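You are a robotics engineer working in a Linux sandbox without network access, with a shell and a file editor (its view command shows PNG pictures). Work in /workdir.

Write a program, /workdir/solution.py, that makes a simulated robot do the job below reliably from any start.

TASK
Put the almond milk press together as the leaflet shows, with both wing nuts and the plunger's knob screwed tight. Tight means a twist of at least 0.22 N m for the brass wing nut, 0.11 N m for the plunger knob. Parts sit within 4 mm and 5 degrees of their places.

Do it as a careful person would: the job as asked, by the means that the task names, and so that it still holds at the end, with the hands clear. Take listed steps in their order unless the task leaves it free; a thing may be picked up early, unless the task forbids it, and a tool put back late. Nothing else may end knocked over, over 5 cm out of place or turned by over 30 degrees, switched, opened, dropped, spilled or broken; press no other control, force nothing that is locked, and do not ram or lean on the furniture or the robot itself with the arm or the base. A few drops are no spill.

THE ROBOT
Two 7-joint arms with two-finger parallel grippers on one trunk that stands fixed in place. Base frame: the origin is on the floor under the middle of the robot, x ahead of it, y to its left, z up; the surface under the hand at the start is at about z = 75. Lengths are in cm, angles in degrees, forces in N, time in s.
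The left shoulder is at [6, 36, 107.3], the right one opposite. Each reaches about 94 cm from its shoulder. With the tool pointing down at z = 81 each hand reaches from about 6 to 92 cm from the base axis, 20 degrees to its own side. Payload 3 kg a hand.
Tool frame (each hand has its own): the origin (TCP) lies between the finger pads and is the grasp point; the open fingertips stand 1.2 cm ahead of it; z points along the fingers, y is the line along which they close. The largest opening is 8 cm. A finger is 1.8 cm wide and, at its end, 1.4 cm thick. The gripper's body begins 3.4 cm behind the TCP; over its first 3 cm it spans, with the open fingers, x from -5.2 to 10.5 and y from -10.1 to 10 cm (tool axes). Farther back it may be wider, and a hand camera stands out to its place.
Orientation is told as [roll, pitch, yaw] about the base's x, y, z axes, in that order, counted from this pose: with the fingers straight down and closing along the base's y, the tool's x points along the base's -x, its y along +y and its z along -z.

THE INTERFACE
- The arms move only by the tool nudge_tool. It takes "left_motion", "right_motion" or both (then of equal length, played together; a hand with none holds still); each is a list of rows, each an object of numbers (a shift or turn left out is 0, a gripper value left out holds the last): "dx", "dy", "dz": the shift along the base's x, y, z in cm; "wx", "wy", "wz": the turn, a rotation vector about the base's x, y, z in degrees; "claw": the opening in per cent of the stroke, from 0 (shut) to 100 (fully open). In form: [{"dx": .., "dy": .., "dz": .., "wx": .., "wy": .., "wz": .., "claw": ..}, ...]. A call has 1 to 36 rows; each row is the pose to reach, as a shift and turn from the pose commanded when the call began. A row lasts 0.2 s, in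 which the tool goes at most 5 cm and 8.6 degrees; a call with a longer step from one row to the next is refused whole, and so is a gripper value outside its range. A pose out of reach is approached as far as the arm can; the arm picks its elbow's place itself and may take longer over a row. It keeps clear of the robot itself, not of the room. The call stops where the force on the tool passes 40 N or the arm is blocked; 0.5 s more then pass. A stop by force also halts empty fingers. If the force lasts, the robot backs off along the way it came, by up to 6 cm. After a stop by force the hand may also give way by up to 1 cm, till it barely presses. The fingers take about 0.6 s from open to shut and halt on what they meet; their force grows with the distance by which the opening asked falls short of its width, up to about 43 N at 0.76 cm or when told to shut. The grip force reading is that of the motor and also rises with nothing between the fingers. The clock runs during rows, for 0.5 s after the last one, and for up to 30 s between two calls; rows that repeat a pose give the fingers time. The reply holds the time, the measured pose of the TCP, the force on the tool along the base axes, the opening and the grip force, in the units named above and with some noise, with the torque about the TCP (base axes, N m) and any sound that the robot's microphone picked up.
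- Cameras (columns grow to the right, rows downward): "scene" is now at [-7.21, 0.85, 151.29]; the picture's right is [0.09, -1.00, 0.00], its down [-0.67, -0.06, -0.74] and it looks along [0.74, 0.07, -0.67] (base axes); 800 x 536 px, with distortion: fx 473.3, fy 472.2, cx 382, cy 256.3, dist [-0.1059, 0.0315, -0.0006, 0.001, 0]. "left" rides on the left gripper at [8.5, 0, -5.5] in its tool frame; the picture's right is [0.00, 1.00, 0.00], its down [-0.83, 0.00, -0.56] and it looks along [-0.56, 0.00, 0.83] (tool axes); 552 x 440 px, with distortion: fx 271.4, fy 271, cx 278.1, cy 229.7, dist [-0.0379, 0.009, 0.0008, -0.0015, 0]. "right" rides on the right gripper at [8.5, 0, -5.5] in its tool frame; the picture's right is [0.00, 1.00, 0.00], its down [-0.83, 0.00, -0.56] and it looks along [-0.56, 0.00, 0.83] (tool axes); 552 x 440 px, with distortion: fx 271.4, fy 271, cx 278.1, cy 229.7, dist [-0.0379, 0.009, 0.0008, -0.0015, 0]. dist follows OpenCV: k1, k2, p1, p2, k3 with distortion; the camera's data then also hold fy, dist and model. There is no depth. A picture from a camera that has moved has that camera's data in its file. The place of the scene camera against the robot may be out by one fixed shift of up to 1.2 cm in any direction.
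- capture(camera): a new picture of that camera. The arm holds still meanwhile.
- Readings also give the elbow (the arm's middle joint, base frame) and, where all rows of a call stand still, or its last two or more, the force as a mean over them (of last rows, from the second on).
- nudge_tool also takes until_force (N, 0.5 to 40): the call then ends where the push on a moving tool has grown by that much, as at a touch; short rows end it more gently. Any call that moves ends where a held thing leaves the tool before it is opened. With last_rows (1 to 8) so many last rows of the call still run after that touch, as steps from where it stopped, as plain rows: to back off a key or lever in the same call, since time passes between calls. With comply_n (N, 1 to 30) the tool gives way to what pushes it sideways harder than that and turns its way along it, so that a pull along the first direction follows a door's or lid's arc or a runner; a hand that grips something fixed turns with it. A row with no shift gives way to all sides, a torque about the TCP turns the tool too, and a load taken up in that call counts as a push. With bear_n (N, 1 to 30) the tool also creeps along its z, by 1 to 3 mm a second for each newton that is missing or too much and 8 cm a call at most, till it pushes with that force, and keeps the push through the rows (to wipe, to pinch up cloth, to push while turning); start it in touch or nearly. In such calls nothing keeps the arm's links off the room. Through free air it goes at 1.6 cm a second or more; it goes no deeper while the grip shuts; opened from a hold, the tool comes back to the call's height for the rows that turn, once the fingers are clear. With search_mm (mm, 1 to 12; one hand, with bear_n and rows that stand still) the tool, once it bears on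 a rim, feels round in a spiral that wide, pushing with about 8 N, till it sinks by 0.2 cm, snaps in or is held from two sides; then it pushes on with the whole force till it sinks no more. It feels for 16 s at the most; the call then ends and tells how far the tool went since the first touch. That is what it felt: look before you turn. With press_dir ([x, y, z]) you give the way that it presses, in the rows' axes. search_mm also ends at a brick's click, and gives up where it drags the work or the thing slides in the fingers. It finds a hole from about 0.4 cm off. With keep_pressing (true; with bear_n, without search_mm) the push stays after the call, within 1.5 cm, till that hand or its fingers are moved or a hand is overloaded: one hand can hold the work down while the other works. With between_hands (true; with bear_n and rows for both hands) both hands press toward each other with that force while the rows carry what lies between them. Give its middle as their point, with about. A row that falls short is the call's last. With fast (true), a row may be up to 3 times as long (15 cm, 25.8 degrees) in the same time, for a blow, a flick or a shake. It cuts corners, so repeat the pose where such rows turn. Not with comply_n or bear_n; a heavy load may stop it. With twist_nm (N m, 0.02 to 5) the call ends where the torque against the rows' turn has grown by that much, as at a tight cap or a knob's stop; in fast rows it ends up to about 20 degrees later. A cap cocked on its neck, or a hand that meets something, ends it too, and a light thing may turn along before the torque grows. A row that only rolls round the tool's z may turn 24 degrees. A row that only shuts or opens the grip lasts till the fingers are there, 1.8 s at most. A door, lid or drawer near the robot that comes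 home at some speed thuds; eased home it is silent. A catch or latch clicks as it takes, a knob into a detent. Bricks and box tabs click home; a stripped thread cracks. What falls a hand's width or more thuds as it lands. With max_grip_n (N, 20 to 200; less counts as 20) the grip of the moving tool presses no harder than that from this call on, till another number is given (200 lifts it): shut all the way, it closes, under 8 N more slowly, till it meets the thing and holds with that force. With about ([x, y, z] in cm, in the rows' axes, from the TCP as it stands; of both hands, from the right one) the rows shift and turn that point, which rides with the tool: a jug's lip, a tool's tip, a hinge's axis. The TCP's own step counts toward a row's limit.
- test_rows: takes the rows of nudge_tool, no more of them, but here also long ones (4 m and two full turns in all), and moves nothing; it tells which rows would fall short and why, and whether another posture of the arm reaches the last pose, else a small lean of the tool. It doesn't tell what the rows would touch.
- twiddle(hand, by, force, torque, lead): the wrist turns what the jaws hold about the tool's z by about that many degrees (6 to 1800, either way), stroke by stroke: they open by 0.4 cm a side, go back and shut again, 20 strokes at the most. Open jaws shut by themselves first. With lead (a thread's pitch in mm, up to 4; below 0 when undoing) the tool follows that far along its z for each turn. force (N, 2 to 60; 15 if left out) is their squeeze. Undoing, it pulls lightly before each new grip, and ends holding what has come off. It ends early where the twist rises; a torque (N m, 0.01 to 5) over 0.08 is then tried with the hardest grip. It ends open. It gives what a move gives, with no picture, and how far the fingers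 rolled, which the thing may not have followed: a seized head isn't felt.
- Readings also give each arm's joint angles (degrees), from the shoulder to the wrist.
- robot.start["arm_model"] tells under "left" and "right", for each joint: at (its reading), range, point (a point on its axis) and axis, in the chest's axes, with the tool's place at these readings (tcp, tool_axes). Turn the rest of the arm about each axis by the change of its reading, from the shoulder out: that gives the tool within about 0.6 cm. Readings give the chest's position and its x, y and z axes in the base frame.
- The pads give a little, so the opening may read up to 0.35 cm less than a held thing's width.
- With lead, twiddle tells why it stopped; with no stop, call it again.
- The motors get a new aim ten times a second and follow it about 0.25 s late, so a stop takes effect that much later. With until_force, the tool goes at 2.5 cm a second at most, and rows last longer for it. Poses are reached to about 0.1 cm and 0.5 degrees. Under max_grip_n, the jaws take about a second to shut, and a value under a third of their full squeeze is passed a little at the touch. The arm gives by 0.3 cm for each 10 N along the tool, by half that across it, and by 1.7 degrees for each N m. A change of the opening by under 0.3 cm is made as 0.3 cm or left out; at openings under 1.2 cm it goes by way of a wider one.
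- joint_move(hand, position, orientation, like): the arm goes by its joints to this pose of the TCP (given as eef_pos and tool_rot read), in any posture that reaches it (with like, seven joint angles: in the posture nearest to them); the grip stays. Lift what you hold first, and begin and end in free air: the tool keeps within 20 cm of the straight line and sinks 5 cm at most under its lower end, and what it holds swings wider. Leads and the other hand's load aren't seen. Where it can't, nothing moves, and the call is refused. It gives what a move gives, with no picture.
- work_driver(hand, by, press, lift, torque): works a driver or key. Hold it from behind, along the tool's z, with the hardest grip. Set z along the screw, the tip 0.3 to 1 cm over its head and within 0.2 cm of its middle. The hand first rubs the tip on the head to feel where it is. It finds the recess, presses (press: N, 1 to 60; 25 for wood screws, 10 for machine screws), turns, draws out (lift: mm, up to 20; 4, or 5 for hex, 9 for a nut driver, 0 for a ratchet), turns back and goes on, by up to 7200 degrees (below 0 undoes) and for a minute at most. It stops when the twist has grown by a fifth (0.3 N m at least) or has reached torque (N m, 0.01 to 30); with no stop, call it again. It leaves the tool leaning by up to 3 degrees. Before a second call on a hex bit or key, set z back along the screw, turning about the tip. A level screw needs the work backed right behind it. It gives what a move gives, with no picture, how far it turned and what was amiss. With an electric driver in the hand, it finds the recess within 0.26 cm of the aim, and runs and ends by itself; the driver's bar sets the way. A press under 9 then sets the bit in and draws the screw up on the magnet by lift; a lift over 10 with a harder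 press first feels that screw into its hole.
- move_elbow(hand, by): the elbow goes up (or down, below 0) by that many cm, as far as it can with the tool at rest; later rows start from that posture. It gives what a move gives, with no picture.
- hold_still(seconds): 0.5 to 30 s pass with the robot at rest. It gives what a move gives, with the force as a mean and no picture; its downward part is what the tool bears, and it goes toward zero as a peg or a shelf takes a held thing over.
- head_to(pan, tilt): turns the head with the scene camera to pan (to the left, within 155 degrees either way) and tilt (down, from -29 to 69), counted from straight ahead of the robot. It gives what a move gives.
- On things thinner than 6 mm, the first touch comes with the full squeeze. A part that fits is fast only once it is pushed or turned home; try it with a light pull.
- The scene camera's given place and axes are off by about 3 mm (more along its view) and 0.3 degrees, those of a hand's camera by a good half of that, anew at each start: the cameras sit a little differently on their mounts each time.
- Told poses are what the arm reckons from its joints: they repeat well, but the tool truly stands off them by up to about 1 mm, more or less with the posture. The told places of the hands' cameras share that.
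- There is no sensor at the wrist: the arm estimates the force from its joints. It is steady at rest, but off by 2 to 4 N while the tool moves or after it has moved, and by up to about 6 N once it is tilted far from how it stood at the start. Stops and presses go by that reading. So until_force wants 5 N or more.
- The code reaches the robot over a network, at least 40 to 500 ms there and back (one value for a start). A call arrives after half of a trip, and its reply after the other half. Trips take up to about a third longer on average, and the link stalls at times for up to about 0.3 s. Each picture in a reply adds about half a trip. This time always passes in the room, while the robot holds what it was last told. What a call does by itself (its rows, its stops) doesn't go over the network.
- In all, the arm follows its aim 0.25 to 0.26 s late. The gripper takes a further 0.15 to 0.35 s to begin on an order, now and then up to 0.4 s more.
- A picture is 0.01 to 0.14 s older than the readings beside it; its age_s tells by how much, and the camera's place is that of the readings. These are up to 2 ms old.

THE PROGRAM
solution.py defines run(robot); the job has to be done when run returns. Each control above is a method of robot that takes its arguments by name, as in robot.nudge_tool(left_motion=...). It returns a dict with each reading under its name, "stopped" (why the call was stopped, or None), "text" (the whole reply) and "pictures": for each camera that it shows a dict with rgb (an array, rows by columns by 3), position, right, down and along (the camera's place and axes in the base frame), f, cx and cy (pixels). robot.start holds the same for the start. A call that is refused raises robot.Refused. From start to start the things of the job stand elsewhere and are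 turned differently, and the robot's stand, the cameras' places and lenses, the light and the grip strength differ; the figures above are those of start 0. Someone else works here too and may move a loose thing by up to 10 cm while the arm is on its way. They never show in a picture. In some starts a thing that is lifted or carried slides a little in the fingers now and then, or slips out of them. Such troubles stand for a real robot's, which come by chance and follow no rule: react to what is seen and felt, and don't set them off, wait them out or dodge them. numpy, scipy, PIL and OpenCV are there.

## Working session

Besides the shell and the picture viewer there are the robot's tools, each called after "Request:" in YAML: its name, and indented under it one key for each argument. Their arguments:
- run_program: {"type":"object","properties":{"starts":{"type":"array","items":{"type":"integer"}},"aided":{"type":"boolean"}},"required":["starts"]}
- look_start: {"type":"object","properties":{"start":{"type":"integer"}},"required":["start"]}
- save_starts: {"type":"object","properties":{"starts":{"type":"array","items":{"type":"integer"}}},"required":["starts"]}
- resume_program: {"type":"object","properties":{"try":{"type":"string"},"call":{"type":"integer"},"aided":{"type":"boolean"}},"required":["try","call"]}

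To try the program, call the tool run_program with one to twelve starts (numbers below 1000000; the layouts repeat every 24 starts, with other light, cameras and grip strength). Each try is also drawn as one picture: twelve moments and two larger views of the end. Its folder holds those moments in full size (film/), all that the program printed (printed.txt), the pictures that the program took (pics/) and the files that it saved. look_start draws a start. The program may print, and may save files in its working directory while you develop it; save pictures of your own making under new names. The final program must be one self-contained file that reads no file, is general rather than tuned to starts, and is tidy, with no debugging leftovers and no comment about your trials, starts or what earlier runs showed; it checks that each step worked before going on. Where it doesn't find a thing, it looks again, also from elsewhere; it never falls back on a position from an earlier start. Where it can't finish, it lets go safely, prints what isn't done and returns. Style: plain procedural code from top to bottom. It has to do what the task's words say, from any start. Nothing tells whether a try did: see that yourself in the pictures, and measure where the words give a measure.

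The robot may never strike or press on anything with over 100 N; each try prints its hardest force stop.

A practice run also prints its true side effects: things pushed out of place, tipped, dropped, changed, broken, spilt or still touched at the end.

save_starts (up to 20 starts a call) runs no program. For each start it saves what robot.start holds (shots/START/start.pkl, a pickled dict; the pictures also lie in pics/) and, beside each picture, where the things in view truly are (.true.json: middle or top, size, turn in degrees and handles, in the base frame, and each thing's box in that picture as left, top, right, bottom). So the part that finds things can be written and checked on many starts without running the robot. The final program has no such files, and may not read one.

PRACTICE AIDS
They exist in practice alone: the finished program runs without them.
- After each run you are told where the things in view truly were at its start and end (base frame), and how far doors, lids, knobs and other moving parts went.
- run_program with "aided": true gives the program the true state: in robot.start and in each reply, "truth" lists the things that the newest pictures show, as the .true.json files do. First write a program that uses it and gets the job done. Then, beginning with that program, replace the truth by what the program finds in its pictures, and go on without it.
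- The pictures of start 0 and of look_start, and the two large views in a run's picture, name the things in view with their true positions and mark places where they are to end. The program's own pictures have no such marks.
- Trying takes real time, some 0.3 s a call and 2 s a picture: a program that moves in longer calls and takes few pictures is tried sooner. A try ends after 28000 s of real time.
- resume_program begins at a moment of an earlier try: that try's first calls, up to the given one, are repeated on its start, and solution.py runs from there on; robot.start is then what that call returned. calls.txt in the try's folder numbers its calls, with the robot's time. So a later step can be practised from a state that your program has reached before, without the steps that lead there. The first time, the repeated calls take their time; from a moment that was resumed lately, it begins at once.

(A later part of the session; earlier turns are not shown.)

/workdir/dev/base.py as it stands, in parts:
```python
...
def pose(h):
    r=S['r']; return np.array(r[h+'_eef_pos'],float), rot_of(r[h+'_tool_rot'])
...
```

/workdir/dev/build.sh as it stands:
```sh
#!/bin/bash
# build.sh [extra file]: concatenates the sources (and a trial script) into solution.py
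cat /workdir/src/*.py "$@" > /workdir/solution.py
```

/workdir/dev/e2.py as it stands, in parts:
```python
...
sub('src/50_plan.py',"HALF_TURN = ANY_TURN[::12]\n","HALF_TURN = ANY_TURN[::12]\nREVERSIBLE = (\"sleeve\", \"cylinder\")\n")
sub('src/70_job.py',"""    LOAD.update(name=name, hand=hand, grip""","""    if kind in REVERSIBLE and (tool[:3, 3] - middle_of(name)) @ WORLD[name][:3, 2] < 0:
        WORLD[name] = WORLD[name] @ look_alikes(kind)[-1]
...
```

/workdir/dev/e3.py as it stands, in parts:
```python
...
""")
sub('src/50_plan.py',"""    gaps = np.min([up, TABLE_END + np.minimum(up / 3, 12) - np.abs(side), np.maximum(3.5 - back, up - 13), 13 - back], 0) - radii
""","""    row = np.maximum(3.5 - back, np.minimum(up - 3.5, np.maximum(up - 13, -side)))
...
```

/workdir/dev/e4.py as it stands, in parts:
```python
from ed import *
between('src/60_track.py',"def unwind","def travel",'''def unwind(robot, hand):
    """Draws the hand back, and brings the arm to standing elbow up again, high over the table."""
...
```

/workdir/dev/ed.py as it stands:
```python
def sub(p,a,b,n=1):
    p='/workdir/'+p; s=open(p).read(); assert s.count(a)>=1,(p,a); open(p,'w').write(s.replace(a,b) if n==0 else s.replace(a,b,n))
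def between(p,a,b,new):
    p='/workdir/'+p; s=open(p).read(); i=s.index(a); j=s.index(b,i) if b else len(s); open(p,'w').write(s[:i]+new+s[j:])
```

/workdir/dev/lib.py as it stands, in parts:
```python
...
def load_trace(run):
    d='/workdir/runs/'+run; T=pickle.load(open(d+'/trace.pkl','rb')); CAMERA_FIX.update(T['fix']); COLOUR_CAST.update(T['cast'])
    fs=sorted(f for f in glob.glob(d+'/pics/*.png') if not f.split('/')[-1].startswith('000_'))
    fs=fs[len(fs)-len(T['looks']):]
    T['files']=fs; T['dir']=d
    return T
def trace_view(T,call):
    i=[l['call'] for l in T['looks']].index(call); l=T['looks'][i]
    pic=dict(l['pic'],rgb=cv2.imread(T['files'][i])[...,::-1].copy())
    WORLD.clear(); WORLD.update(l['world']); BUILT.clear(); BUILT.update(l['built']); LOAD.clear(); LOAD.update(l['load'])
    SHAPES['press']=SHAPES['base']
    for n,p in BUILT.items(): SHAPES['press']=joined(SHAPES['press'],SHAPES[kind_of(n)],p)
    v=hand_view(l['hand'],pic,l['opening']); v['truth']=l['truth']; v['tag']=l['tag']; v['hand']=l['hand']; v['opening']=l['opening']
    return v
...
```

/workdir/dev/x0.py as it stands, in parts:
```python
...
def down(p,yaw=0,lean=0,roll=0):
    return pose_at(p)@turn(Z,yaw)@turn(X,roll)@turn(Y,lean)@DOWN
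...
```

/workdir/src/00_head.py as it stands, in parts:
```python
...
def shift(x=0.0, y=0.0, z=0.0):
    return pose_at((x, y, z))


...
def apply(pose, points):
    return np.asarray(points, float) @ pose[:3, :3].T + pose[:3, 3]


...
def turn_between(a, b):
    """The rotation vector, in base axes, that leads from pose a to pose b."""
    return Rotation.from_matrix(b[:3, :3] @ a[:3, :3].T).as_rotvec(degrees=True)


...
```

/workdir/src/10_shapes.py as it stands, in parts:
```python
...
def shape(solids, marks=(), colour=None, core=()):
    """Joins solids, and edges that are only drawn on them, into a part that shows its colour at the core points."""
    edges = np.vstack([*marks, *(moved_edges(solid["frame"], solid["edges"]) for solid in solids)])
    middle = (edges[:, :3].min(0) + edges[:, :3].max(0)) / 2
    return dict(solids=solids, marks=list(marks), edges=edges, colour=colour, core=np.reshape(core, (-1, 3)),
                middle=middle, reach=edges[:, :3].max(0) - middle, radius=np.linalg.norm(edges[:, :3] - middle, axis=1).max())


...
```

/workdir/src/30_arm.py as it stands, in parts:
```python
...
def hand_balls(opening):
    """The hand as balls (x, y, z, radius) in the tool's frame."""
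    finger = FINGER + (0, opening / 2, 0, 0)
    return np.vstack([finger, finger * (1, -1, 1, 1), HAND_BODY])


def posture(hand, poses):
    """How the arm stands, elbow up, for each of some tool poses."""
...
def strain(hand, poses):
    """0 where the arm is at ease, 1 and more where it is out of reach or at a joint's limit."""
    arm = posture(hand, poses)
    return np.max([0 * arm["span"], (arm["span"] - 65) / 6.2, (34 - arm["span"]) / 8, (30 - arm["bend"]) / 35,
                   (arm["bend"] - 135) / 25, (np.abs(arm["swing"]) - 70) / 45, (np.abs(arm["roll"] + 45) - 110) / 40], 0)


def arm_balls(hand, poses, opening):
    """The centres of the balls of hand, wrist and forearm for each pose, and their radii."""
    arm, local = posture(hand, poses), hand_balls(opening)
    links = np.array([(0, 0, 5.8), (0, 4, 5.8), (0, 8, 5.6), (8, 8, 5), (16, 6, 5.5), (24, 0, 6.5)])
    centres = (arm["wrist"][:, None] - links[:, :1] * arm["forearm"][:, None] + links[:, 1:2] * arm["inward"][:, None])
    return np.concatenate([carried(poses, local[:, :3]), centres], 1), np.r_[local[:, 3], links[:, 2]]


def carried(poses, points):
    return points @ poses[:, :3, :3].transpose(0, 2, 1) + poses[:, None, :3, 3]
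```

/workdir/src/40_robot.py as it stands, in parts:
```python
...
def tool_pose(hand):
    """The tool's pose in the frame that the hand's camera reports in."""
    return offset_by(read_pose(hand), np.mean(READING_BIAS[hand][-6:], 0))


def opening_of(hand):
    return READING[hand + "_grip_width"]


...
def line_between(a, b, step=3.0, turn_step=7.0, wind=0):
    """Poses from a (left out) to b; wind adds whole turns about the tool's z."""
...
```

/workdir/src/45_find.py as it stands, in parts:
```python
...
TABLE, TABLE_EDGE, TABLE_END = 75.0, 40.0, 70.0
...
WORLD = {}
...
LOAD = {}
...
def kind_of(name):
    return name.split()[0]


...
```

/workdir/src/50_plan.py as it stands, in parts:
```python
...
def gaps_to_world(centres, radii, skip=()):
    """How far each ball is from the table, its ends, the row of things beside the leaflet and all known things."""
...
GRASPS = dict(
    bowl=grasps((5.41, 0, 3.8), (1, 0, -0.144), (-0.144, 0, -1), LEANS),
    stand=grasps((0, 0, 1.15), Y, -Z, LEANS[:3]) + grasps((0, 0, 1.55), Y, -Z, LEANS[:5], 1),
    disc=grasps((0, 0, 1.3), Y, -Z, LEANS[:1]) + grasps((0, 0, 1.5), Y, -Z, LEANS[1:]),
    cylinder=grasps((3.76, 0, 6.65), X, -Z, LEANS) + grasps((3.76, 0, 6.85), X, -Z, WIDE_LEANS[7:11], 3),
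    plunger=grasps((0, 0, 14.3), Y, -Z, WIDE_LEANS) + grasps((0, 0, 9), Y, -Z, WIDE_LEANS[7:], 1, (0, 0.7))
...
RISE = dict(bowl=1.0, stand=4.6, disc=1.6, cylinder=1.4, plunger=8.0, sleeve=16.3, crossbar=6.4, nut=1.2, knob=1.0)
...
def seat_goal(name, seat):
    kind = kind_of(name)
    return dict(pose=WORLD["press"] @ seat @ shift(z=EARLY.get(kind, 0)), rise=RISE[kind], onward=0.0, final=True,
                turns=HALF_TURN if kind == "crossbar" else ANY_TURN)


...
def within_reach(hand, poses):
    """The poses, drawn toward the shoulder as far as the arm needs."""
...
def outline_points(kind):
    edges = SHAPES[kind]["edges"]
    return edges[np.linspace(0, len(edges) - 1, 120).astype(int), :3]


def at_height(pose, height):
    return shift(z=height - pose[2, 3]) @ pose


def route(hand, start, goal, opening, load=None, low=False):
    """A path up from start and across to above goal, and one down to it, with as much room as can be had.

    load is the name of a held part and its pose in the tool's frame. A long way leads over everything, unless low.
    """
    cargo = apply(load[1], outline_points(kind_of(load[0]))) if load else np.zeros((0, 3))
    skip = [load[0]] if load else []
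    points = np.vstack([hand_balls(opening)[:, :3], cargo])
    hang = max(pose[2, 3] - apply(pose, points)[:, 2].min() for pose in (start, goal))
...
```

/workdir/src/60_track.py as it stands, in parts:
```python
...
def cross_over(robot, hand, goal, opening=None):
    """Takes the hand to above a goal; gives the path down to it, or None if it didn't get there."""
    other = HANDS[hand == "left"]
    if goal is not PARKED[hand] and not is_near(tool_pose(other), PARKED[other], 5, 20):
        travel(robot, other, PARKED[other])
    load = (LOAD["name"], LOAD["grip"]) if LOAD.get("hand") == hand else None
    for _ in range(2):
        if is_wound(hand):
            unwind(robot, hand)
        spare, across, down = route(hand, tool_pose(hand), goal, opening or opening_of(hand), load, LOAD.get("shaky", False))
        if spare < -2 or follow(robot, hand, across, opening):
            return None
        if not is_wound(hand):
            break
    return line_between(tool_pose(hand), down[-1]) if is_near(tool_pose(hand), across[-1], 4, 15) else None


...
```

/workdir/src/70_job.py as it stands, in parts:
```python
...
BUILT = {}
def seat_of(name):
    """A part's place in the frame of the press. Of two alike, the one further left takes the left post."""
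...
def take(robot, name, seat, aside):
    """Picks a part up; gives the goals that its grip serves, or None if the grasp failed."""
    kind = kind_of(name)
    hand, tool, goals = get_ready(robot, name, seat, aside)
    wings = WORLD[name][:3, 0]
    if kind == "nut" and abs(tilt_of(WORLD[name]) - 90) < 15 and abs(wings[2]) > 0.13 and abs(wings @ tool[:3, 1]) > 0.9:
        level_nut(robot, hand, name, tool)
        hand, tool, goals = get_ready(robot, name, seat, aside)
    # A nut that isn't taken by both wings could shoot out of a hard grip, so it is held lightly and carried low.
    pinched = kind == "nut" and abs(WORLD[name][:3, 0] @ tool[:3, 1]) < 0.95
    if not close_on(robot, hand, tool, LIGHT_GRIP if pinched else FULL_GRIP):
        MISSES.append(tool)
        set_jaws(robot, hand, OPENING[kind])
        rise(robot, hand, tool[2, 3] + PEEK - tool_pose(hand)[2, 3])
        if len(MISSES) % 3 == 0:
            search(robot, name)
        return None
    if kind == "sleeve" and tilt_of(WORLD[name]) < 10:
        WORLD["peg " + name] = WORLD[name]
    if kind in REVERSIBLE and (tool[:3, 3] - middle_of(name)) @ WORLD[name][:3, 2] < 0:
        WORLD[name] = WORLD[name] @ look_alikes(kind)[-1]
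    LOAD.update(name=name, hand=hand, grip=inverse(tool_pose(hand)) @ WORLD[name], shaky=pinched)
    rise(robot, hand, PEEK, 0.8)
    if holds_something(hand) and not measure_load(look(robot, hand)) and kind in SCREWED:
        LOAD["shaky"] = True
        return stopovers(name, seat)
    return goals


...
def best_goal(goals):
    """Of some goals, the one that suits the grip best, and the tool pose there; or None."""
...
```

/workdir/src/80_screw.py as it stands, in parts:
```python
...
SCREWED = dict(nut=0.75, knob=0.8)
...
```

```bash
cd /workdir; cp -r src dev/src_before_low; cat > dev/e1.py <<'E'
from ed import *
between('src/50_plan.py','def route(',None,'''def cargo_points(load):
    return apply(load["grip"], outline_points(kind_of(load["name"]))) if load else np.zeros((0, 3))


def room_along(hand, path, opening, load):
    """How near the arm and its load come to anything, at each pose of a path; exact up to 5 cm."""
    centres, radii = arm_balls(hand, path, opening)
    cargo = carried(path, cargo_points(load))
    radii = np.r_[radii, np.zeros(cargo.shape[1])]
    return gaps_to_world(np.concatenate([centres, cargo], 1), radii + 2, [load.get("name")]).min(1) + 2


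def passing_height(load):
    """What a long way keeps above. Loose parts may have been moved, but nuts and knob bounce far if they fall from high."""
    if not load:
        return TABLE + 20
    loose = [name for name in WORLD if kind_of(name) in GRASPS and name != load["name"] and kind_of(load["name"]) not in SCREWED]
    return max((apply(WORLD[name], outline_points(kind_of(name)))[:, 2].max() + 2 for name in loose), default=TABLE)


def let_down(hand, start, level, goal, opening, load, lowest):
    """The way from start along a level path, no higher than it has to be, so that a part that slips doesn't fall far."""
    heights, free = level[:, 2, 3].copy(), np.ones(len(level), bool)
    for height in np.arange(heights[0] - 1.5, lowest, -1.5):
        poses = within_reach(hand, [at_height(pose, height) for pose in level])
        free &= (room_along(hand, poses, opening, load) > 4.5) & (strain(hand, poses) < 1.1)
        heights[free] = height
    heights = np.r_[start[2, 3], heights, goal[2, 3]]
    heights = np.max([heights[:-2], heights[1:-1], heights[2:]], 0)
    heights = np.minimum(np.maximum.accumulate(heights), np.maximum.accumulate(heights[::-1])[::-1])
    corners = [start] + [at_height(pose, height) for pose, height in zip(level, heights)]
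    return list(within_reach(hand, [pose for a, b in zip(corners, corners[1:]) for pose in line_between(a, b, 4.2, 8)]))


def route(hand, start, goal, opening, load):
    """The room to spare on the best way from start to goal, its poses as far as above goal, and its end."""
    points = np.vstack([hand_balls(opening)[:, :3], cargo_points(load)])
    hang = max(pose[2, 3] - apply(pose, points)[:, 2].min() for pose in (start, goal))
    floor, lowest = max(start[2, 3], goal[2, 3]), passing_height(load) + hang
    heights = sorted({max(floor, TABLE + height + hang) for height in (0, 6, 10, 16, 22, 26, 31)})
    if np.linalg.norm(goal[:2, 3] - start[:2, 3]) > 12:
        heights = [height for height in heights if height >= lowest] + [height for height in heights[::-1] if height < lowest]
    best = (-np.inf, None, None)
    for back, height, wind in itertools.product((0, 12, 24), heights, (0, 1, -1)):
        corners = [start, at_height(start, height), at_height(goal, height), goal]
        if back:
            corners[2:2] = [shift(-back) @ corners[1], shift(-back) @ corners[2]]
        legs = [line_between(a, b, 3.8, 7.5, wind * (index == len(corners) // 2 - 1)) + [b]
                for index, (a, b) in enumerate(zip(corners, corners[1:]))]
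        path = within_reach(hand, [start] + sum(legs, []))
        if np.abs(np.diff(posture(hand, path)["roll"])).max() > 90:
            continue
        # Straight above its ends the path needs no more room than was asked of the ends themselves.
        aside = np.min([np.linalg.norm(path[:, :2, 3] - end[:2, 3], axis=1)
                        + [np.linalg.norm(turn_between(end, pose)) / 8 for pose in path] for end in (start, goal)], 0)
        spare = np.min(room_along(hand, path, opening, load) - np.minimum(aside - 0.5, 2.5))
        spare -= 3 * max(0, strain(hand, path).max() - 1.1)
        if spare > best[0]:
            best = (spare, path, legs)
        if spare >= 0:
            break
    spare, path, legs = best
    if path is None:
        return best
    if load:
        return spare, let_down(hand, start, path[len(legs[0]) - 1:-len(legs[-1])], goal, opening, load, lowest), path[-1]
    return spare, list(path[1:-len(legs[-1])]), path[-1]
''')
sub('src/60_track.py','''    load = (LOAD["name"], LOAD["grip"]) if LOAD.get("hand") == hand else None
''','''    load = LOAD if LOAD.get("hand") == hand else {}
''')
sub('src/60_track.py','''spare, across, down = route(hand, tool_pose(hand), goal, opening or opening_of(hand), load, LOAD.get("shaky", False))''','''spare, across, end = route(hand, tool_pose(hand), goal, opening or opening_of(hand), load)''')
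sub('src/60_track.py','line_between(tool_pose(hand), down[-1])','line_between(tool_pose(hand), end)')
sub('src/70_job.py',', shaky=pinched)',')')
sub('src/70_job.py','''        LOAD["shaky"] = True
''','')
sub('src/70_job.py','so it is held lightly and carried low.','so it is held lightly.')
E
cd dev; python3 e1.py; cd ..; dev/build.sh; python3 -c "import solution"; cat dev/lib.py; cat dev/t15.py | head -50; cat dev/an.sh
```

```text
import glob,pickle,json,sys,time
for f in sorted(glob.glob('/workdir/src/*.py')): exec(compile(open(f).read(),f,'exec'))
np.set_printoptions(suppress=True,precision=3,linewidth=160)
def told_pose(pic):
    A=np.array([pic['right'],pic['down'],pic['along']],float).T
    return pose_at(pic['position'],Rotation.from_matrix(A).as_matrix())
def sheet(ims,cols,path='/workdir/pics/a.png'):
    ims=list(ims)
    while len(ims)%cols: ims.append(np.zeros_like(ims[0]))
    cv2.imwrite(path,np.vstack([np.hstack(ims[i:i+cols]) for i in range(0,len(ims),cols)]))
def overlay(view,items,size=440,others=(),half=None,text='',flip=True,draw=True):
    pts=np.vstack([to_pixels(view,apply(p,SHAPES[k]['edges'][::3,:3])) for k,p in items[:1]])
    c=(pts.min(0)+pts.max(0))/2; half=half or max(12,(pts.max(0)-pts.min(0)).max()*0.6)
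    s=size/(2*half)*(-1 if flip and view['rgb'].shape[1]<700 else 1)
    M=np.array([[s,0,size/2-s*c[0]],[0,s,size/2-s*c[1]]])
    im=cv2.warpAffine(np.ascontiguousarray(view['rgb'][...,::-1]),M,(size,size),flags=cv2.INTER_CUBIC)
    for k,p in items if draw else ():
        e=seen_edges(k,p,view,others)
        if not len(e): continue
        sup=edge_support(view,p,e)
        for u,q in zip((to_pixels(view,apply(p,e[:,:3]))-c)*s+size/2,sup):
            cv2.circle(im,(int(u[0]*16),int(u[1]*16)),18,(0,255,0) if q>.5 else (0,0,255),-1,cv2.LINE_AA,4)
    cv2.putText(im,text,(3,14),0,0.5,(255,0,0),1,cv2.LINE_AA)
    return im
def true_pose(kind,c,yaw=0,lying=False):
    R=turn(Z,yaw)@(turn(X,90) if lying else np.eye(4))
    return pose_at(c)@R@pose_at(-SHAPES[kind]['middle'])
def load_log(run):
    d=sorted(glob.glob(f'/workdir/runs/{run}*'))[-1]
    L=pickle.load(open(d+'/log.pkl','rb')); a,b=pickle.load(open(d+'/fix.pkl','rb')); CAMERA_FIX.update(a)
    for e in L: e['view']=hand_view(e['hand'],e['pic'],e['opening']) if e['hand']!='scene' else make_view(e['pic'],e['pose'])
    return L
def raw(e,size=None):
    im=np.ascontiguousarray(e['pic']['rgb'][::-1,::-1,::-1] if e['hand']!='scene' else e['pic']['rgb'][...,::-1])
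    im=cv2.resize(im,size or (552,440),interpolation=cv2.INTER_CUBIC); cv2.putText(im,e['tag'],(3,14),0,.5,(0,0,255),1); return im
def load_run(d):
    L=pickle.load(open(d+'/log.pkl','rb')); a,b=pickle.load(open(d+'/fix.pkl','rb'))[:2]; CAMERA_FIX.update(a)
    for e in L[::-1]:
        if e['hand']!='scene': COLOUR_CAST[e['hand']]=colour_cast(e['pic']['rgb'])
    for e in L: e['view']=hand_view(e['hand'],e['pic'],e['opening']) if e['hand']!='scene' else make_view(e['pic'],e['pose'])
    return L
NAMES={'press base':'base','milk bowl':'bowl','white sieve stand':'stand','sieve disc':'disc','perforated cylinder':'cylinder','plunger':'plunger','walnut crossbar':'crossbar','black spacer sleeve':'sleeve','plunger knob':'knob','brass wing nut':'nut','drying board':'board','press leaflet':'leaflet'}
def truths(L):
    out=[]
    for e in L:
        for t in e['truth'] or []:
            if t['name'] in NAMES and not any(o['name']==t['name'] and np.linalg.norm(np.subtract(o['centre'],t['centre']))<1.5 for o in out): out.append(dict(t,kind=NAMES[t['name']]))
    return out
def flat_pose(t): return shift(t['centre'][0],t['centre'][1],t['foot_top_z'][0])@turn(Z,t['yaw'])
def load_trace(run):
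    d='/workdir/runs/'+run; T=pickle.load(open(d+'/trace.pkl','rb')); CAMERA_FIX.update(T['fix']); COLOUR_CAST.update(T['cast'])
    fs=sorted(f for f in glob.glob(d+'/pics/*.png') if not f.split('/')[-1].startswith('000_'))
    fs=fs[len(fs)-len(T['looks']):]
    T['files']=fs; T['dir']=d
    return T
def trace_view(T,call):
    i=[l['call'] for l in T['looks']].index(call); l=T['looks'][i]
    pic=dict(l['pic'],rgb=cv2.imread(T['files'][i])[...,::-1].copy())
    WORLD.clear(); WORLD.update(l['world']); BUILT.clear(); BUILT.update(l['built']); LOAD.clear(); LOAD.update(l['load'])
    SHAPES['press']=SHAPES['base']
    for n,p in BUILT.items(): SHAPES['press']=joined(SHAPES['press'],SHAPES[kind_of(n)],p)
    v=hand_view(l['hand'],pic,l['opening']); v['truth']=l['truth']; v['tag']=l['tag']; v['hand']=l['hand']; v['opening']=l['opening']
    return v
def full(v,items=(),text=''):
    im=np.ascontiguousarray(v['rgb'][...,::-1])
    for k,p in items:
        e=seen_edges(k,p,v)
        if not len(e): continue
        for u,q in zip(to_pixels(v,apply(p,e[:,:3])),edge_support(v,p,e)):
            cv2.circle(im,(int(u[0]*16),int(u[1]*16)),12,(0,255,0) if q>.5 else (0,0,255),-1,cv2.LINE_AA,4)
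    if (v['pose'][:3,1]@Z)>0.3 or abs(v['tool'][2,2])>.7: im=np.ascontiguousarray(im[::-1,::-1])
    cv2.putText(im,text,(3,14),0,0.5,(255,0,0),1,cv2.LINE_AA); return im
def load_state(run,tag):
    T=load_trace(run); s=[s for s in T['states'] if s['tag']==tag][0]
    WORLD.clear(); WORLD.update(s['world']); SHAPES['press']=SHAPES['base']; BUILT.clear(); BUILT.update(s['built'])
    for n,p in s['built'].items(): SHAPES['press']=joined(SHAPES['press'],SHAPES[kind_of(n)],p)
    return T
exec(open('/workdir/dev/lib.py').read())
T=load_trace('032_start42'); ims=[]
for c in (708,710):
    v=trace_view(T,c); ims.append(full(v,[],str(c)))
print(WORLD['leaflet'][:3,3],WORLD['board 2'][:3,3])
T=load_trace('032_start47'); v=trace_view(T,606); ims.append(full(v,[],'47 606'))
sheet(ims,3)
grips,extra=grasp_table(GRASPS['knob'])
tools=(WORLD['knob']@ANY_TURN@grips[:,None]).reshape(-1,4,4)
for h in HANDS:
    e=np.maximum(strain(h,tools),strain(h,shift(z=4)@tools)); ok=(e<1.15)&(tools[:,2,2]<-0.3); t=tools[ok]
    if not len(t): continue
    g=np.min([gaps_to_world(*arm_balls(h,shift(z=z)@t,5.8)) for z in SWEEP],0)
    f=g[:,:2*len(FINGER)].min(1); b=g[:,2*len(FINGER):]
    o=np.argsort(-(np.minimum(f+0.3,b.min(1))-3*np.maximum(e[ok]-1,0)))[:5]
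    for i in o: print(h,'strain %.2f finger %.2f body %.2f ball %d/%d slant %.0f'%(e[ok][i],f[i],b[i].min(),b[i].argmin(),b.shape[1],180-tilt_of(t[i])),t[i][:3,2])
print(WORLD['leaflet'][:3,3])
#!/bin/bash
# an.sh run: the unusual lines of a trace
/workdir/dev/tr.sh $1 ${2:-0} ${3:-99999} 999 | python3 -c "
import sys,re
for l in sys.stdin:
    l=l.rstrip(); keep=any(w in l for w in ('False','FAILED','!','none','inf','STUCK','Trace','search','notice','aside','put_down','level_nut','route','File','Error'))
    if 'twist_nm' in l: keep=False
    m=re.search(r' s(0\.\d\d) ',l)
    if m and float(m.group(1))<0.36 and 'find' not in l: keep=True
    m=re.search(r' e\[([^\]]*)\]',l)
    if m and max(abs(float(x)) for x in m.group(1).split())>0.3: keep=True
    if '=====' in l: print(l.split()[0]+':'+l.split('=====')[1].replace(' ',''),end=' ')
    elif keep: print('\n'+l[:150],end=' ')
print()
"
```

```bash
cd /workdir; cat src/45_find.py
```

```text
# ---------------------------------------------------------------- finding things on the table

# The table's height, and how far its near edge and its ends lie from the foot of the leaflet.
TABLE, TABLE_EDGE, TABLE_END = 75.0, 40.0, 70.0
EDGE_WAYS = 8

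# The pose of each thing that has been found, by name; a name begins with the thing's kind.
WORLD = {}

# The part in the hand: its name, the hand, and its pose in the tool's frame.
LOAD = {}

# How each kind may lie: its tilts about its own x, and the turn after which it looks the same.
AS_LAID_OUT = dict(crossbar=[(0, 180)], nut=[(90, 360), (122, 360)], knob=[(0, 0), (180, 0), (99, 360)])
AS_FALLEN = dict(bowl=[(180, 0)], stand=[(180, 0)], disc=[(158, 360)], cylinder=[(90, 180)],
                 plunger=[(102, 360)], sleeve=[(90, 180)], crossbar=[(90, 180)],
                 nut=[(0, 180), (65, 360), (140, 360), (180, 180)])
ON_THE_TABLE = ("press", "board", "leaflet")
PLATFORMS = dict(board=(14, 14.5, BOARD_TOP), press=(9.95, 6.7, 2.0))
TIPS = np.array([np.eye(4)] + [turn(axis, angle) for angle in range(2, 17, 2) for axis in circle(1, 0, 16)])


def kind_of(name):
    return name.split()[0]


def middle_of(name, pose=None):
    return apply(WORLD[name] if pose is None else pose, SHAPES[kind_of(name)]["middle"])


def things_near(point, reach, skip=()):
    """The kinds and poses of the things round a point, and of what is in the hand."""
    return [(kind_of(name), pose) for name, pose in WORLD.items() if name not in skip and kind_of(name) != "board"
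            and (name == LOAD.get("name") or np.linalg.norm(middle_of(name) - point) < reach + SHAPES[kind_of(name)]["radius"])]


def level_at(points):
    """The height of the table under points, or of a board or the base on it."""
    level = np.full(np.shape(points)[:-1], TABLE)
    for name in WORLD:
        if kind_of(name) in PLATFORMS:
            *reach, height = PLATFORMS[kind_of(name)]
            level[np.all(np.abs(apply(inverse(WORLD[name]), points)[..., :2]) < reach, -1)] = TABLE + height
    return level


def lying(kind, axes):
    """The pose with these axes in which a part rests on the plane z = 0, its middle over the origin."""
    x, y, _ = apply(axes, SHAPES[kind]["middle"])
    return shift(-x, -y, -apply(axes, SHAPES[kind]["edges"][:, :3])[:, 2].min()) @ axes


def settled(kind, pose):
    """The pose at rest nearest to a pose: level, or tipped over a board's edge."""
    points, middle = apply(pose, SHAPES[kind]["edges"][:, :3]), middle_of(kind, pose)
    tipped = carried(TIPS, points[points[:, 2] < points[:, 2].min() + 2.2] - middle) + middle
    lifts = (level_at(tipped) - tipped[..., 2]).max(1)
    return shift(z=lifts.min()) @ turned_about(pose, TIPS[lifts.argmin()], middle)


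def resting_poses(kind, fallen):
    step = min(20, 65 / SHAPES[kind]["radius"])
    if kind in ON_THE_TABLE:
        return [turn(Z, heading) for heading in np.arange(*(-15, 15) if kind == "leaflet" else (0, 180), step)]
    ways = AS_LAID_OUT.get(kind, [(0, 0)]) + (AS_FALLEN.get(kind, []) if fallen else [])
    poses = [lying(kind, turn(Z, heading) @ turn(X, tilt))
             for tilt, period in ways for heading in np.arange(0, max(period, 1), step)]
    if kind in ("plunger", "cylinder"):
        poses += [lying(kind, turn(Z, heading) @ turn(X, 9)) for heading in range(0, 360, 45)]
    return poses


def search_maps(view):
    """Pictures without distortion: one of the edges for each way they may run, one for each colour, and the mask."""
    if "maps" not in view:
        by_x, by_y = (cv2.Sobel(view["tones"], -1, *order, scale=0.125) for order in ((1, 0), (0, 1)))
        doubled = np.sum(by_x ** 2 - by_y ** 2 + 2j * by_x * by_y, -1)
        edges = doubled / (np.sum(by_x ** 2 + by_y ** 2, -1) + 0.03 ** 2)
        maps = []
        for way in range(EDGE_WAYS):
            along = np.real(edges * np.exp(-2j * np.pi * way / EDGE_WAYS)).astype(np.float32)
            along = cv2.GaussianBlur(cv2.dilate(np.maximum(2 * along - np.abs(edges), 0), np.ones((3, 3))), (0, 0), 0.8)
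            maps.append(along - 0.6 * cv2.GaussianBlur(along, (0, 0), 6))
        maps += [colour_match(view["hues"], colour) for colour in COLOURS] + [1]
        lens = np.diag(np.r_[view["focal"], 1]) + np.outer(np.r_[view["centre"], 0], Z)
        table = cv2.initUndistortRectifyMap(lens, view["dist"], None, lens, view["free"].shape[::-1], cv2.CV_32FC1)
        view["maps"] = np.array([cv2.remap(np.float32(layer * view["free"]), *table, cv2.INTER_LINEAR) for layer in maps])
        view["maps"][:, [0, -1]] = view["maps"][:, :, [0, -1]] = 0
    return view["maps"]


def read_maps(view, places, points, layers):
    """What the maps hold at points set off from each of some places, and whether the view shows them."""
    maps = search_maps(view)
    local = np.float32(apply(view["inverse"], places))[:, None] + np.float32(points @ view["pose"][:3, :3])
    pixels = local[..., :2] / np.maximum(local[..., 2:], 1) * np.float32(view["focal"]) + np.float32(view["centre"] + 0.5)
    columns, rows = (np.clip(pixels[..., axis], 0, maps.shape[2 - axis] - 1).astype(int) for axis in (0, 1))
    return maps[layers, rows, columns], maps[-1, rows, columns]


def views_of(point, views, count):
    """The nearest views that have a point in their picture."""
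    showing = [view for view in views if np.all(np.abs(to_pixels(view, point) / view["centre"] - 1) < 0.97)]
    return sorted(showing, key=lambda view: np.linalg.norm(view["pose"][:3, 3] - point))[:count]


def colour_at(kind, places, points, views):
    layer = EDGE_WAYS + list(COLOURS).index(SHAPES[kind]["colour"])
    match, seen = np.sum([read_maps(view, places, points, layer) for view in views], (0, 3))
    return match / (seen + 0.3)


def edges_at(kind, places, pose, views):
    totals = np.zeros((2, len(places)))
    placed = pose_at(places.mean(0)) @ pose
    for view in views:
        edges = seen_edges(kind, placed, view, masked=False)
        if len(edges):
            edges = edges[np.linspace(0, len(edges) - 1, 70).astype(int)]
            across = edge_pixels(view, placed, edges)[2]
            ways = np.round(np.arctan2(across[:, 1], across[:, 0]) / np.pi * EDGE_WAYS).astype(int) % EDGE_WAYS
            totals += np.sum(read_maps(view, places, apply(pose, edges[:, :3]), ways), 2)
    return totals[0] / (totals[1] + 20)


def likely_poses(kind, views, area, fallen, count):
    """Tries the part at every place of an area (two corners) in every way it may lie; gives the best few poses."""
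    form, poses, found = SHAPES[kind], resting_poses(kind, fallen), []
    step, side = (0.6, 18) if kind in ON_THE_TABLE else (0.4, 12)
    for x, y in itertools.product(*(np.arange(low, high - step, side) for low, high in zip(*area))):
        places = lattice(np.arange(x, min(x + side, area[1][0]), step), np.arange(y, min(y + side, area[1][1]), step), (0,))
        places[:, 2] = TABLE if kind in ON_THE_TABLE else level_at(places)
        near = views_of(places.mean(0), views, 4) or views[-1:]
        if kind not in ON_THE_TABLE:
            back, side_of, _ = apply(inverse(WORLD["leaflet"]), places).T
            places = places[(back > -TABLE_EDGE - 1) & (np.abs(side_of) < TABLE_END) & ((back < 0) | (np.abs(side_of) > 21))]
        if form["colour"] and kind not in ON_THE_TABLE:
            middles = np.unique(np.round([apply(pose, form["core"].mean(0)) * Z for pose in poses]), axis=0)
            places = places[np.max([colour_at(kind, places, middle[None], near) for middle in middles], 0) > 0.15]
        for pose in poses if len(places) else ():
            colour = colour_at(kind, places, apply(pose, form["core"]), near) if form["colour"] else np.ones(len(places))
            coloured = colour > max(0.3, 0.7 * colour.max())
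            if coloured.any():
                scores = edges_at(kind, places[coloured], pose, near) * colour[coloured]
                found += [(scores[index], pose_at(places[coloured][index]) @ pose) for index in np.argsort(-scores)[:12]]
    best = []
    for _, pose in sorted(found, key=lambda entry: -entry[0]):
        alike = [other for other in best
                 if np.linalg.norm(middle_of(kind, other) - middle_of(kind, pose)) < min(0.6 * form["radius"], 3)]
        if len(alike) < (6 if kind == "nut" else 3) and all(np.linalg.norm(turn_between(other, pose)) > 25 for other in alike):
            best.append(pose)
        if len(best) == count:
            break
    return best


def fit_among(name, pose, views, slack, reaches=(4, 2.5, 1.5)):
    """Fits a thing with the others in the way; gives its pose and its score."""
    return fit(kind_of(name), pose, views, things_near(middle_of(name, pose), 15, [name]), reaches, slack)


def best_of(results):
    return max(results, key=lambda result: result[1])


def with_colour(name, pose, score, views):
    """A fit, its score lowered if the colour is wrong."""
    others = things_near(middle_of(name, pose), 15, [name])
    return pose, score * min(1.0, 0.4 + colour_score(kind_of(name), pose, views, others))


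def fit_at_rest(name, pose, views):
    """Fits a thing that lies on the table or a board, or on the edge of one."""
    kind = kind_of(name)
    if kind in ON_THE_TABLE:
        return fit_among(name, pose, views, (0.5, 0.5, 0.003, 0.02, 0.02, 3), (6, 4, 2.5, 1.5))
    if kind == "nut":
        pose, score = fit_among(name, pose, views, (1, 1, 0.08, 10, 10, 20), (4, 2.5, 2, 1.5))
    else:
        pose, score = fit_among(name, pose, views, (1, 1, 0.03, 2, 2, 20))
        rest = settled(kind, pose)
        if np.linalg.norm(turn_between(rest, pose)) > 2.5 or abs(rest[2, 3] - pose[2, 3]) > 0.1:
            pose, score = best_of([(pose, score), fit_among(name, rest, views, (1, 1, 0.03, 2, 2, 20))])
    return with_colour(name, pose, score, views)


def fit_leaning(name, pose, views):
    """Fits a thing that may have fallen onto another."""
    middle = middle_of(name, pose)
    starts = [shift(z=0.8) @ turned_about(pose, turn(axis, 10), middle) for axis in circle(1, 0, 6)]
    pose, score = best_of([fit_among(name, start, views, (1, 1, 1, 12, 12, 20), (10, 7, 4, 2.5, 1.5)) for start in [pose, *starts]])
    points = apply(pose, SHAPES[kind_of(name)]["edges"][:, :3])
    return with_colour(name, pose, score * (-0.4 < np.min(points[:, 2] - level_at(points)) < 2.2), views)


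def share_shown(name, pose, view):
    """How much of a thing's outline and creases a view would show."""
    kind = kind_of(name)
    shown = seen_edges(kind, pose, view, things_near(middle_of(name, pose), 30, [name]))
    return len(shown) / max(len(seen_edges(kind, pose, view, masked=False)), 1)


def stands_free(name, pose):
    """Whether a thing at this pose would be clear of all others."""
    points = apply(pose, SHAPES[kind_of(name)]["edges"][::5, :3])
    return all(np.mean(distance_to(kind_of(other), WORLD[other], points) < 0.2) < 0.12 for other in WORLD
               if other != name and (kind_of(other) == "board") == (kind_of(name) == "board"))


def around(point, reach):
    return np.subtract(point[:2], reach), np.add(point[:2], reach)


def find(name, views, area, fallen=False):
    """The best pose for a thing in an area, and its score."""
    kind, results = kind_of(name), [(None, 0.0, [])]
    for pose in likely_poses(kind, views, area, fallen, 12 if kind == "nut" else 9):
        near = views_of(middle_of(kind, pose) * (1, 1, 0) + TABLE * Z, views, 4) or views[-1:]
        for heading in range(0, 180, 20) if kind == "stand" and stands_free(name, pose) else (0,):
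            result = fit_at_rest(name, pose @ turn(Z, heading), near)
            if stands_free(name, result[0]) and max(share_shown(name, result[0], view) for view in near) > 0.35:
                results.append((*result, near))
    pose, score, near = best_of(results)
    if near:
        pose, score = best_of([(pose, score), fit_at_rest(name, pose, near)])
    if near and fallen and score < 0.6 and kind not in ON_THE_TABLE:
        leaning = fit_leaning(name, pose, near)
        pose, score = leaning if leaning[1] > score + 0.08 else (pose, score)
    return pose, score
```

```bash
cd /workdir; cat > dev/t15.py <<'E'
exec(open('/workdir/dev/lib.py').read())
for run in ('032_start44','032_start47','032_start32','032_start33'):
    T=load_trace(run)
    for l in T['looks']:
        if l['tag']=='take' and l['load']:
            v=trace_view(T,l['call']); name=LOAD['name']; h=LOAD['hand']
            seat=seat_of(name) if name not in BUILT else None
            goal,tool=best_goal([seat_goal(name,seat)])
            if goal is None: print(run,name,'no goal'); continue
            g=shift(z=RISE[kind_of(name)]+2)@tool; t=time.time()
            spare,across,end=route(h,v['tool'],g,v['opening'],LOAD)
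            A=np.array([v['tool']]+across); st=np.linalg.norm(np.diff(A[:,:3,3],axis=0),axis=1).max(); an=max(np.linalg.norm(turn_between(a,b)) for a,b in zip(A,A[1:]))
            print(run[4:],name,'spare %.1f t %.1f step %.1f %.1f'%(spare,time.time()-t,st,an),'goal z %.0f'%g[2,3],' '.join('%.0f'%z for z in A[:,2,3]), '| room %.1f'%np.sort(room_along(h,A,v['opening'],LOAD))[2])
E
python3 dev/t15.py
```

```text
start44 bowl spare 1.5 t 0.0 step 4.0 5.8 goal z 84 84 88 92 96 100 100 100 100 100 101 101 101 101 101 101 | room 4.0
start44 nut 1 spare 1.8 t 0.3 step 3.9 7.3 goal z 97 81 85 88 92 96 98 99 99 99 99 99 99 99 99 99 99 101 101 101 101 101 101 101 101 101 99 99 99 | room 1.9
start44 stand spare 2.3 t 0.0 step 4.1 7.0 goal z 86 80 85 89 93 97 97 97 97 97 97 97 99 99 99 99 99 99 99 99 | room 4.8
start44 disc spare 1.6 t 0.0 step 4.1 4.6 goal z 84 81 85 89 93 97 97 97 97 97 97 97 97 97 99 99 99 99 99 99 99 | room 4.1
start44 cylinder spare 1.5 t 0.0 step 4.0 1.5 goal z 89 87 91 95 99 102 102 102 102 102 104 104 104 104 104 104 | room 4.1
start44 plunger spare 1.5 t 0.1 step 3.7 7.2 goal z 104 95 98 102 106 106 106 106 106 106 106 106 106 106 106 106 109 112 112 112 112 112 112 112 112 112 112 110 | room 4.2
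start44 sleeve 1 spare 1.6 t 0.0 step 3.9 7.3 goal z 109 92 96 100 104 104 104 104 104 104 104 104 104 104 104 104 106 109 109 109 109 109 109 | room 3.3
start44 sleeve 2 spare 1.7 t 0.1 step 3.6 5.2 goal z 109 92 95 95 95 95 95 95 98 102 105 109 109 109 109 | room 3.3
start44 crossbar spare 3.2 t 0.2 step 4.2 5.9 goal z 100 81 85 85 85 85 85 85 85 85 89 93 97 98 100 101 103 103 103 103 103 | room 5.0
start44 nut 1 spare 0.1 t 0.2 step 3.0 7.3 goal z 97 81 84 87 90 91 91 91 91 91 91 91 91 91 91 91 91 91 91 94 96 96 97 97 97 97 97 97 97 97 97 97 97 97 97 97 97 97 | room 2.6
032_start44 nut 2 no goal
start44 nut 2 spare 0.0 t 0.2 step 3.8 7.4 goal z 97 81 82 84 84 84 84 84 84 84 84 84 84 88 91 93 94 96 96 97 97 97 97 97 97 97 97 97 97 97 97 97 97 | room 2.6
start44 knob spare 0.8 t 0.2 step 3.4 7.5 goal z 101 83 83 86 89 92 95 98 98 100 101 101 101 101 101 101 101 101 101 | room 2.8
start47 bowl spare 1.6 t 0.0 step 3.5 5.9 goal z 84 84 88 91 95 98 98 100 101 101 101 101 101 101 101 | room 4.3
start47 stand spare 2.3 t 0.0 step 3.9 7.3 goal z 86 81 84 88 92 96 96 96 99 99 99 99 99 99 | room 4.8
start47 disc spare 1.5 t 0.1 step 3.5 7.4 goal z 84 82 85 89 92 96 96 96 96 96 97 99 99 99 99 99 99 99 99 99 99 99 99 99 99 99 99 99 99 99 99 99 | room 4.0
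start47 cylinder spare 0.0 t 0.1 step 3.1 7.2 goal z 89 86 89 92 92 92 92 92 92 92 92 92 92 92 92 92 92 92 92 92 92 92 92 92 92 | room 2.6
start47 plunger spare 1.8 t 0.1 step 4.2 7.3 goal z 104 94 98 102 106 106 106 106 106 106 107 107 109 109 109 109 112 112 112 112 112 112 112 110 | room 4.5
start47 plunger spare 1.5 t 0.1 step 4.0 7.5 goal z 104 94 98 102 106 106 106 106 106 106 106 107 107 109 109 109 109 109 109 110 112 112 112 112 112 112 112 109 | room 4.0
start47 sleeve 1 spare 1.4 t 0.1 step 4.0 7.2 goal z 109 92 96 100 104 104 104 104 104 104 104 104 104 104 104 104 104 104 104 106 109 109 109 109 109 109 109 | room 3.3
start47 sleeve 2 spare 1.5 t 0.1 step 3.7 7.2 goal z 109 92 95 95 95 95 95 95 97 98 102 105 109 109 109 109 | room 3.3
start47 crossbar spare 0.3 t 0.1 step 4.0 6.4 goal z 100 81 85 85 85 85 85 85 85 85 88 92 95 99 100 100 100 100 100 100 | room 2.8
start47 nut 1 spare 0.7 t 0.1 step 4.1 6.9 goal z 98 81 85 88 92 93 96 98 98 98 98 98 | room 3.0
start47 nut 2 spare 0.3 t 0.1 step 3.3 7.1 goal z 96 81 83 83 83 83 83 84 84 86 86 86 87 90 93 96 96 96 96 96 | room 2.8
start47 nut 2 spare 0.0 t 0.2 step 3.8 7.3 goal z 97 81 82 82 82 82 84 84 84 85 85 85 85 89 93 94 96 96 97 97 97 97 97 97 97 97 97 97 97 97 | room 2.6
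start47 knob spare 0.7 t 0.3 step 3.3 7.3 goal z 101 83 83 86 88 88 88 91 94 95 98 100 100 101 101 101 101 101 101 101 101 101 101 101 101 | room 2.8
start32 bowl spare 1.6 t 0.0 step 3.9 3.2 goal z 84 84 88 92 96 100 100 100 101 101 101 101 101 101 101 | room 4.3
start32 stand spare 1.5 t 0.0 step 3.9 6.4 goal z 86 81 85 89 93 97 97 97 99 99 99 99 99 99 99 | room 4.0
start32 disc spare 1.6 t 0.0 step 3.9 7.1 goal z 84 82 85 89 93 97 97 97 97 97 97 97 99 99 99 99 99 99 99 99 99 99 99 99 99 | room 4.1
start32 cylinder spare 1.6 t 0.0 step 3.9 4.7 goal z 89 87 91 95 99 103 103 103 104 104 104 104 104 104 104 | room 4.2
start32 plunger spare 1.6 t 0.1 step 3.8 2.9 goal z 104 95 98 102 106 107 107 107 107 107 109 110 112 112 112 112 112 109 | room 4.5
start32 sleeve 1 spare 1.5 t 0.1 step 3.9 7.3 goal z 109 92 96 100 104 104 104 104 104 104 104 104 104 104 104 104 104 104 104 104 107 109 109 109 109 109 109 | room 3.3
start32 sleeve 2 spare 1.5 t 0.1 step 4.1 7.2 goal z 109 92 95 95 95 95 95 95 95 99 103 107 109 109 109 109 | room 3.3
start32 crossbar spare 0.3 t 0.1 step 3.7 7.0 goal z 100 81 83 85 85 85 85 85 85 88 92 95 97 98 100 100 100 100 100 100 100 | room 2.8
032_start32 nut 1 no goal
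start32 nut 1 spare 3.1 t 0.2 step 3.1 7.2 goal z 97 81 83 83 83 83 83 83 84 84 84 87 89 92 93 95 95 96 98 98 99 99 99 99 101 101 101 101 99 | room 4.8
start33 bowl spare 1.6 t 0.0 step 4.0 3.4 goal z 84 84 88 92 96 100 100 101 101 101 101 101 101 101 | room 4.2
start33 stand spare 1.6 t 0.0 step 4.0 2.0 goal z 86 81 85 89 93 97 97 97 99 99 99 99 99 99 | room 4.5
start33 disc spare 1.5 t 0.0 step 3.9 7.5 goal z 84 82 86 89 93 97 97 97 97 97 97 97 97 97 97 97 97 97 99 99 99 99 99 99 99 99 99 99 99 99 | room 4.1
start33 cylinder spare 1.6 t 0.0 step 3.9 7.1 goal z 89 87 91 95 99 102 102 102 102 104 104 104 104 104 104 104 104 104 | room 4.2
start33 plunger spare 1.7 t 0.1 step 4.0 3.0 goal z 104 95 98 102 106 106 106 106 106 106 108 110 112 112 112 112 112 110 | room 4.4
start33 sleeve 1 spare 1.5 t 0.0 step 3.9 7.3 goal z 109 92 96 100 104 104 104 104 104 104 104 104 104 104 104 107 109 109 109 109 109 | room 3.3
start33 sleeve 1 spare 0.9 t 0.1 step 3.5 7.3 goal z 109 91 95 98 102 105 109 109 109 109 109 109 109 109 109 109 109 109 109 109 109 109 109 109 109 109 109 109 109 109 109 109 109 109 109 109 109 | room 2.1
start33 sleeve 2 spare 1.6 t 0.1 step 3.6 5.0 goal z 109 92 95 95 95 95 95 95 98 102 105 109 109 109 109 | room 3.3
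start33 crossbar spare 0.3 t 0.1 step 4.0 6.1 goal z 100 81 83 83 83 83 85 85 85 85 86 88 91 95 98 100 100 100 100 100 100 100 | room 2.8
start33 nut 1 spare 0.4 t 0.1 step 3.6 7.3 goal z 97 81 84 84 84 84 84 84 84 84 84 85 85 89 92 96 97 97 97 97 97 | room 2.6
start33 nut 2 spare 0.4 t 0.2 step 4.2 7.4 goal z 97 81 86 90 90 90 90 91 91 91 93 93 94 94 94 94 94 94 94 94 94 94 94 94 94 94 96 97 97 97 97 97 97 97 97 | room 2.5
start33 nut 2 spare 1.7 t 0.2 step 3.6 7.2 goal z 97 81 85 88 92 92 92 92 92 92 92 92 92 92 92 93 96 96 98 98 99 99 99 99 99 99 99 99 | room 3.1
start33 knob spare 1.4 t 0.2 step 3.8 5.8 goal z 101 82 83 83 83 83 83 83 83 87 90 94 95 97 98 100 101 101 101 101 101 101 | room 3.2
```

```bash
cd /workdir; dev/build.sh; python3 -m pyflakes solution.py 2>&1 | head
```

```text
python3.13: No module named pyflakes
```

Request:
run_program:
  starts: [34,35,36]

```text
start 34: the program ran to its end; ended at 1236 s after 718 calls; force stops 0; side effects: none; picture: runs/033_start34/film.png
truly, at the start (base frame, cm): press base middle [75.6, 4.3, 84.0], turned -91.0 degrees; milk bowl middle [80.6, 27.7, 78.2], turned -90.0 degrees; white sieve stand middle [67.4, 22.9, 77.0], turned -26.0 degrees; sieve disc middle [60.2, 1.6, 75.8], turned -47.0 degrees; perforated cylinder middle [58.0, -14.4, 79.3], turned 39.0 degrees; plunger middle [83.5, -37.8, 84.4], turned -170.0 degrees; walnut crossbar middle [69.0, 52.4, 76.3], turned 16.0 degrees; black spacer sleeve middle [76.8, 38.0, 82.4], turned -90.0 degrees; black spacer sleeve middle [74.7, -25.4, 82.4], turned -84.0 degrees; plunger knob middle [64.7, -30.6, 77.8], turned -131.0 degrees; brass wing nut middle [58.3, 36.5, 75.8], turned -4.0 degrees; brass wing nut middle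 [72.3, -14.3, 76.8], turned -116.0 degrees; drying board middle [73.8, 34.5, 76.5], turned -90.0 degrees; drying board middle [75.1, -24.8, 76.5], turned -84.0 degrees
truly, at the end (base frame, cm): press base middle [75.7, 4.3, 84.0], turned -91.0 degrees; milk bowl middle [75.7, 4.3, 79.4], turned -109.0 degrees; white sieve stand middle [75.7, 4.3, 78.6], turned -140.0 degrees; perforated cylinder middle [75.7, 4.2, 82.7], turned 116.0 degrees; plunger middle [75.7, 4.1, 87.4], turned 48.0 degrees; walnut crossbar middle [75.7, 4.2, 90.8], turned -91.0 degrees; black spacer sleeve middle [75.7, 12.1, 83.6], turned 162.0 degrees; black spacer sleeve middle [75.6, -3.6, 83.6], turned 175.0 degrees; plunger knob middle [75.7, 4.1, 96.4], turned 112.0 degrees; brass wing nut middle [75.8, 12.1, 92.6], turned -19.0 degrees; brass wing nut middle [75.6, -3.5, 92.6], turned -83.0 degrees
The press is put together.

start 35: the program ran to its end; ended at 1154 s after 679 calls; force stops 0; side effects: none; picture: runs/033_start35/film.png
truly, at the start (base frame, cm): press base middle [69.3, -15.6, 84.0], turned -85.0 degrees; milk bowl middle [75.6, 7.7, 78.2], turned -90.0 degrees; white sieve stand middle [59.1, 4.6, 77.0], turned 179.0 degrees; sieve disc middle [78.6, -61.3, 76.4], turned 102.0 degrees; perforated cylinder middle [66.5, -37.8, 79.7], turned 119.0 degrees; plunger middle [86.9, -47.5, 83.9], turned 86.0 degrees; walnut crossbar middle [68.8, 25.5, 76.8], turned 0.0 degrees; black spacer sleeve middle [71.8, 18.0, 82.4], turned -90.0 degrees; black spacer sleeve middle [68.1, -45.9, 82.4], turned -87.0 degrees; plunger knob middle [55.6, -27.5, 76.8], turned 161.0 degrees; brass wing nut middle [63.9, 32.4, 75.8], turned 82.0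 degrees; brass wing nut middle [59.3, -54.0, 76.8], turned 164.0 degrees; drying board middle [68.8, 14.5, 76.5], turned -90.0 degrees; drying board middle [68.5, -45.4, 76.5], turned -87.0 degrees; lid middle [98.5, 12.5, 84.9], turned -75.0 degrees; carob jar middle [98.5, 12.5, 80.1], turned -75.0 degrees
truly, at the end (base frame, cm): press base middle [69.4, -15.3, 84.0], turned -88.0 degrees; milk bowl middle [69.5, -15.3, 79.4], turned -151.0 degrees; white sieve stand middle [69.4, -15.2, 78.6], turned -142.0 degrees; perforated cylinder middle [69.4, -15.2, 82.7], turned 135.0 degrees; plunger middle [69.5, -15.2, 87.4], turned 114.0 degrees; walnut crossbar middle [69.4, -15.3, 90.8], turned 93.0 degrees; black spacer sleeve middle [69.1, -7.5, 83.6], turned -155.0 degrees; black spacer sleeve middle [69.7, -23.0, 83.6], turned 87.0 degrees; plunger knob middle [69.5, -15.2, 96.4], turned 30.0 degrees; brass wing nut middle [69.1, -7.5, 92.6], turned 9.0 degrees; brass wing nut middle [69.7, -23.1, 92.6], turned 154.0 degrees; drying board middle [68.5, -45.4, 76.5], turned -87.0 degrees
The press is put together.

start 36: the program ran to its end; ended at 1147 s after 617 calls; force stops 1, the hardest at 40 N; side effects: none; picture: runs/033_start36/film.png
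truly, at the start (base frame, cm): press base middle [70.4, -5.0, 84.0], turned -92.0 degrees; milk bowl middle [80.5, 28.8, 78.2], turned 95.0 degrees; white sieve stand middle [56.0, 14.6, 77.0], turned -85.0 degrees; sieve disc middle [56.3, -20.6, 76.8], turned -118.0 degrees; perforated cylinder middle [78.3, -30.0, 79.7], turned 72.0 degrees; plunger middle [75.5, -52.9, 83.8], turned 87.0 degrees; walnut crossbar middle [66.6, 44.0, 75.8], turned -18.0 degrees; black spacer sleeve middle [71.8, 28.0, 82.4], turned -90.0 degrees; black spacer sleeve middle [68.0, -34.7, 82.4], turned -95.0 degrees; plunger knob middle [66.2, -53.5, 76.8], turned -21.0 degrees; brass wing nut middle [51.9, 4.3, 75.8], turned 94.0 degrees; brass wing nut middle [52.8, -39.9, 76.0], turned 80.0 degrees; drying board middle [68.8, 24.5, 76.5], turned -90.0 degrees; drying board middle [68.5, -34.3, 76.5], turned -95.0 degrees; lid middle [98.5, 22.5, 84.9], turned -75.0 degrees
truly, at the end (base frame, cm): press base middle [70.3, -5.0, 84.0], turned -93.0 degrees; milk bowl middle [70.2, -5.0, 79.4], turned 160.0 degrees; white sieve stand middle [70.2, -5.0, 78.6], turned -145.0 degrees; perforated cylinder middle [70.2, -5.0, 82.7], turned 123.0 degrees; plunger middle [70.3, -5.0, 87.4], turned -78.0 degrees; walnut crossbar middle [70.2, -5.0, 90.8], turned -93.0 degrees; black spacer sleeve middle [70.8, 2.7, 83.6], turned 119.0 degrees; black spacer sleeve middle [69.8, -12.8, 83.6], turned -31.0 degrees; plunger knob middle [70.3, -5.0, 96.4], turned -93.0 degrees; brass wing nut middle [70.7, 2.8, 92.6], turned -37.0 degrees; brass wing nut middle [69.8, -12.8, 92.6], turned 162.0 degrees
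The press is put together.
```

```bash
cd /workdir; ls runs | tail -4; grep -n -i "40 N\|force on the tool\|passed" runs/033_start36/calls.txt | head; head -5 runs/033_start36/calls.txt; cp solution.py dev/solution_033.py
```

```text
032_start47
033_start34
033_start35
033_start36
1 1.8 s nudge_tool
2 2.0 s capture
3 2.4 s capture
4 5.0 s nudge_tool
5 5.2 s capture
```

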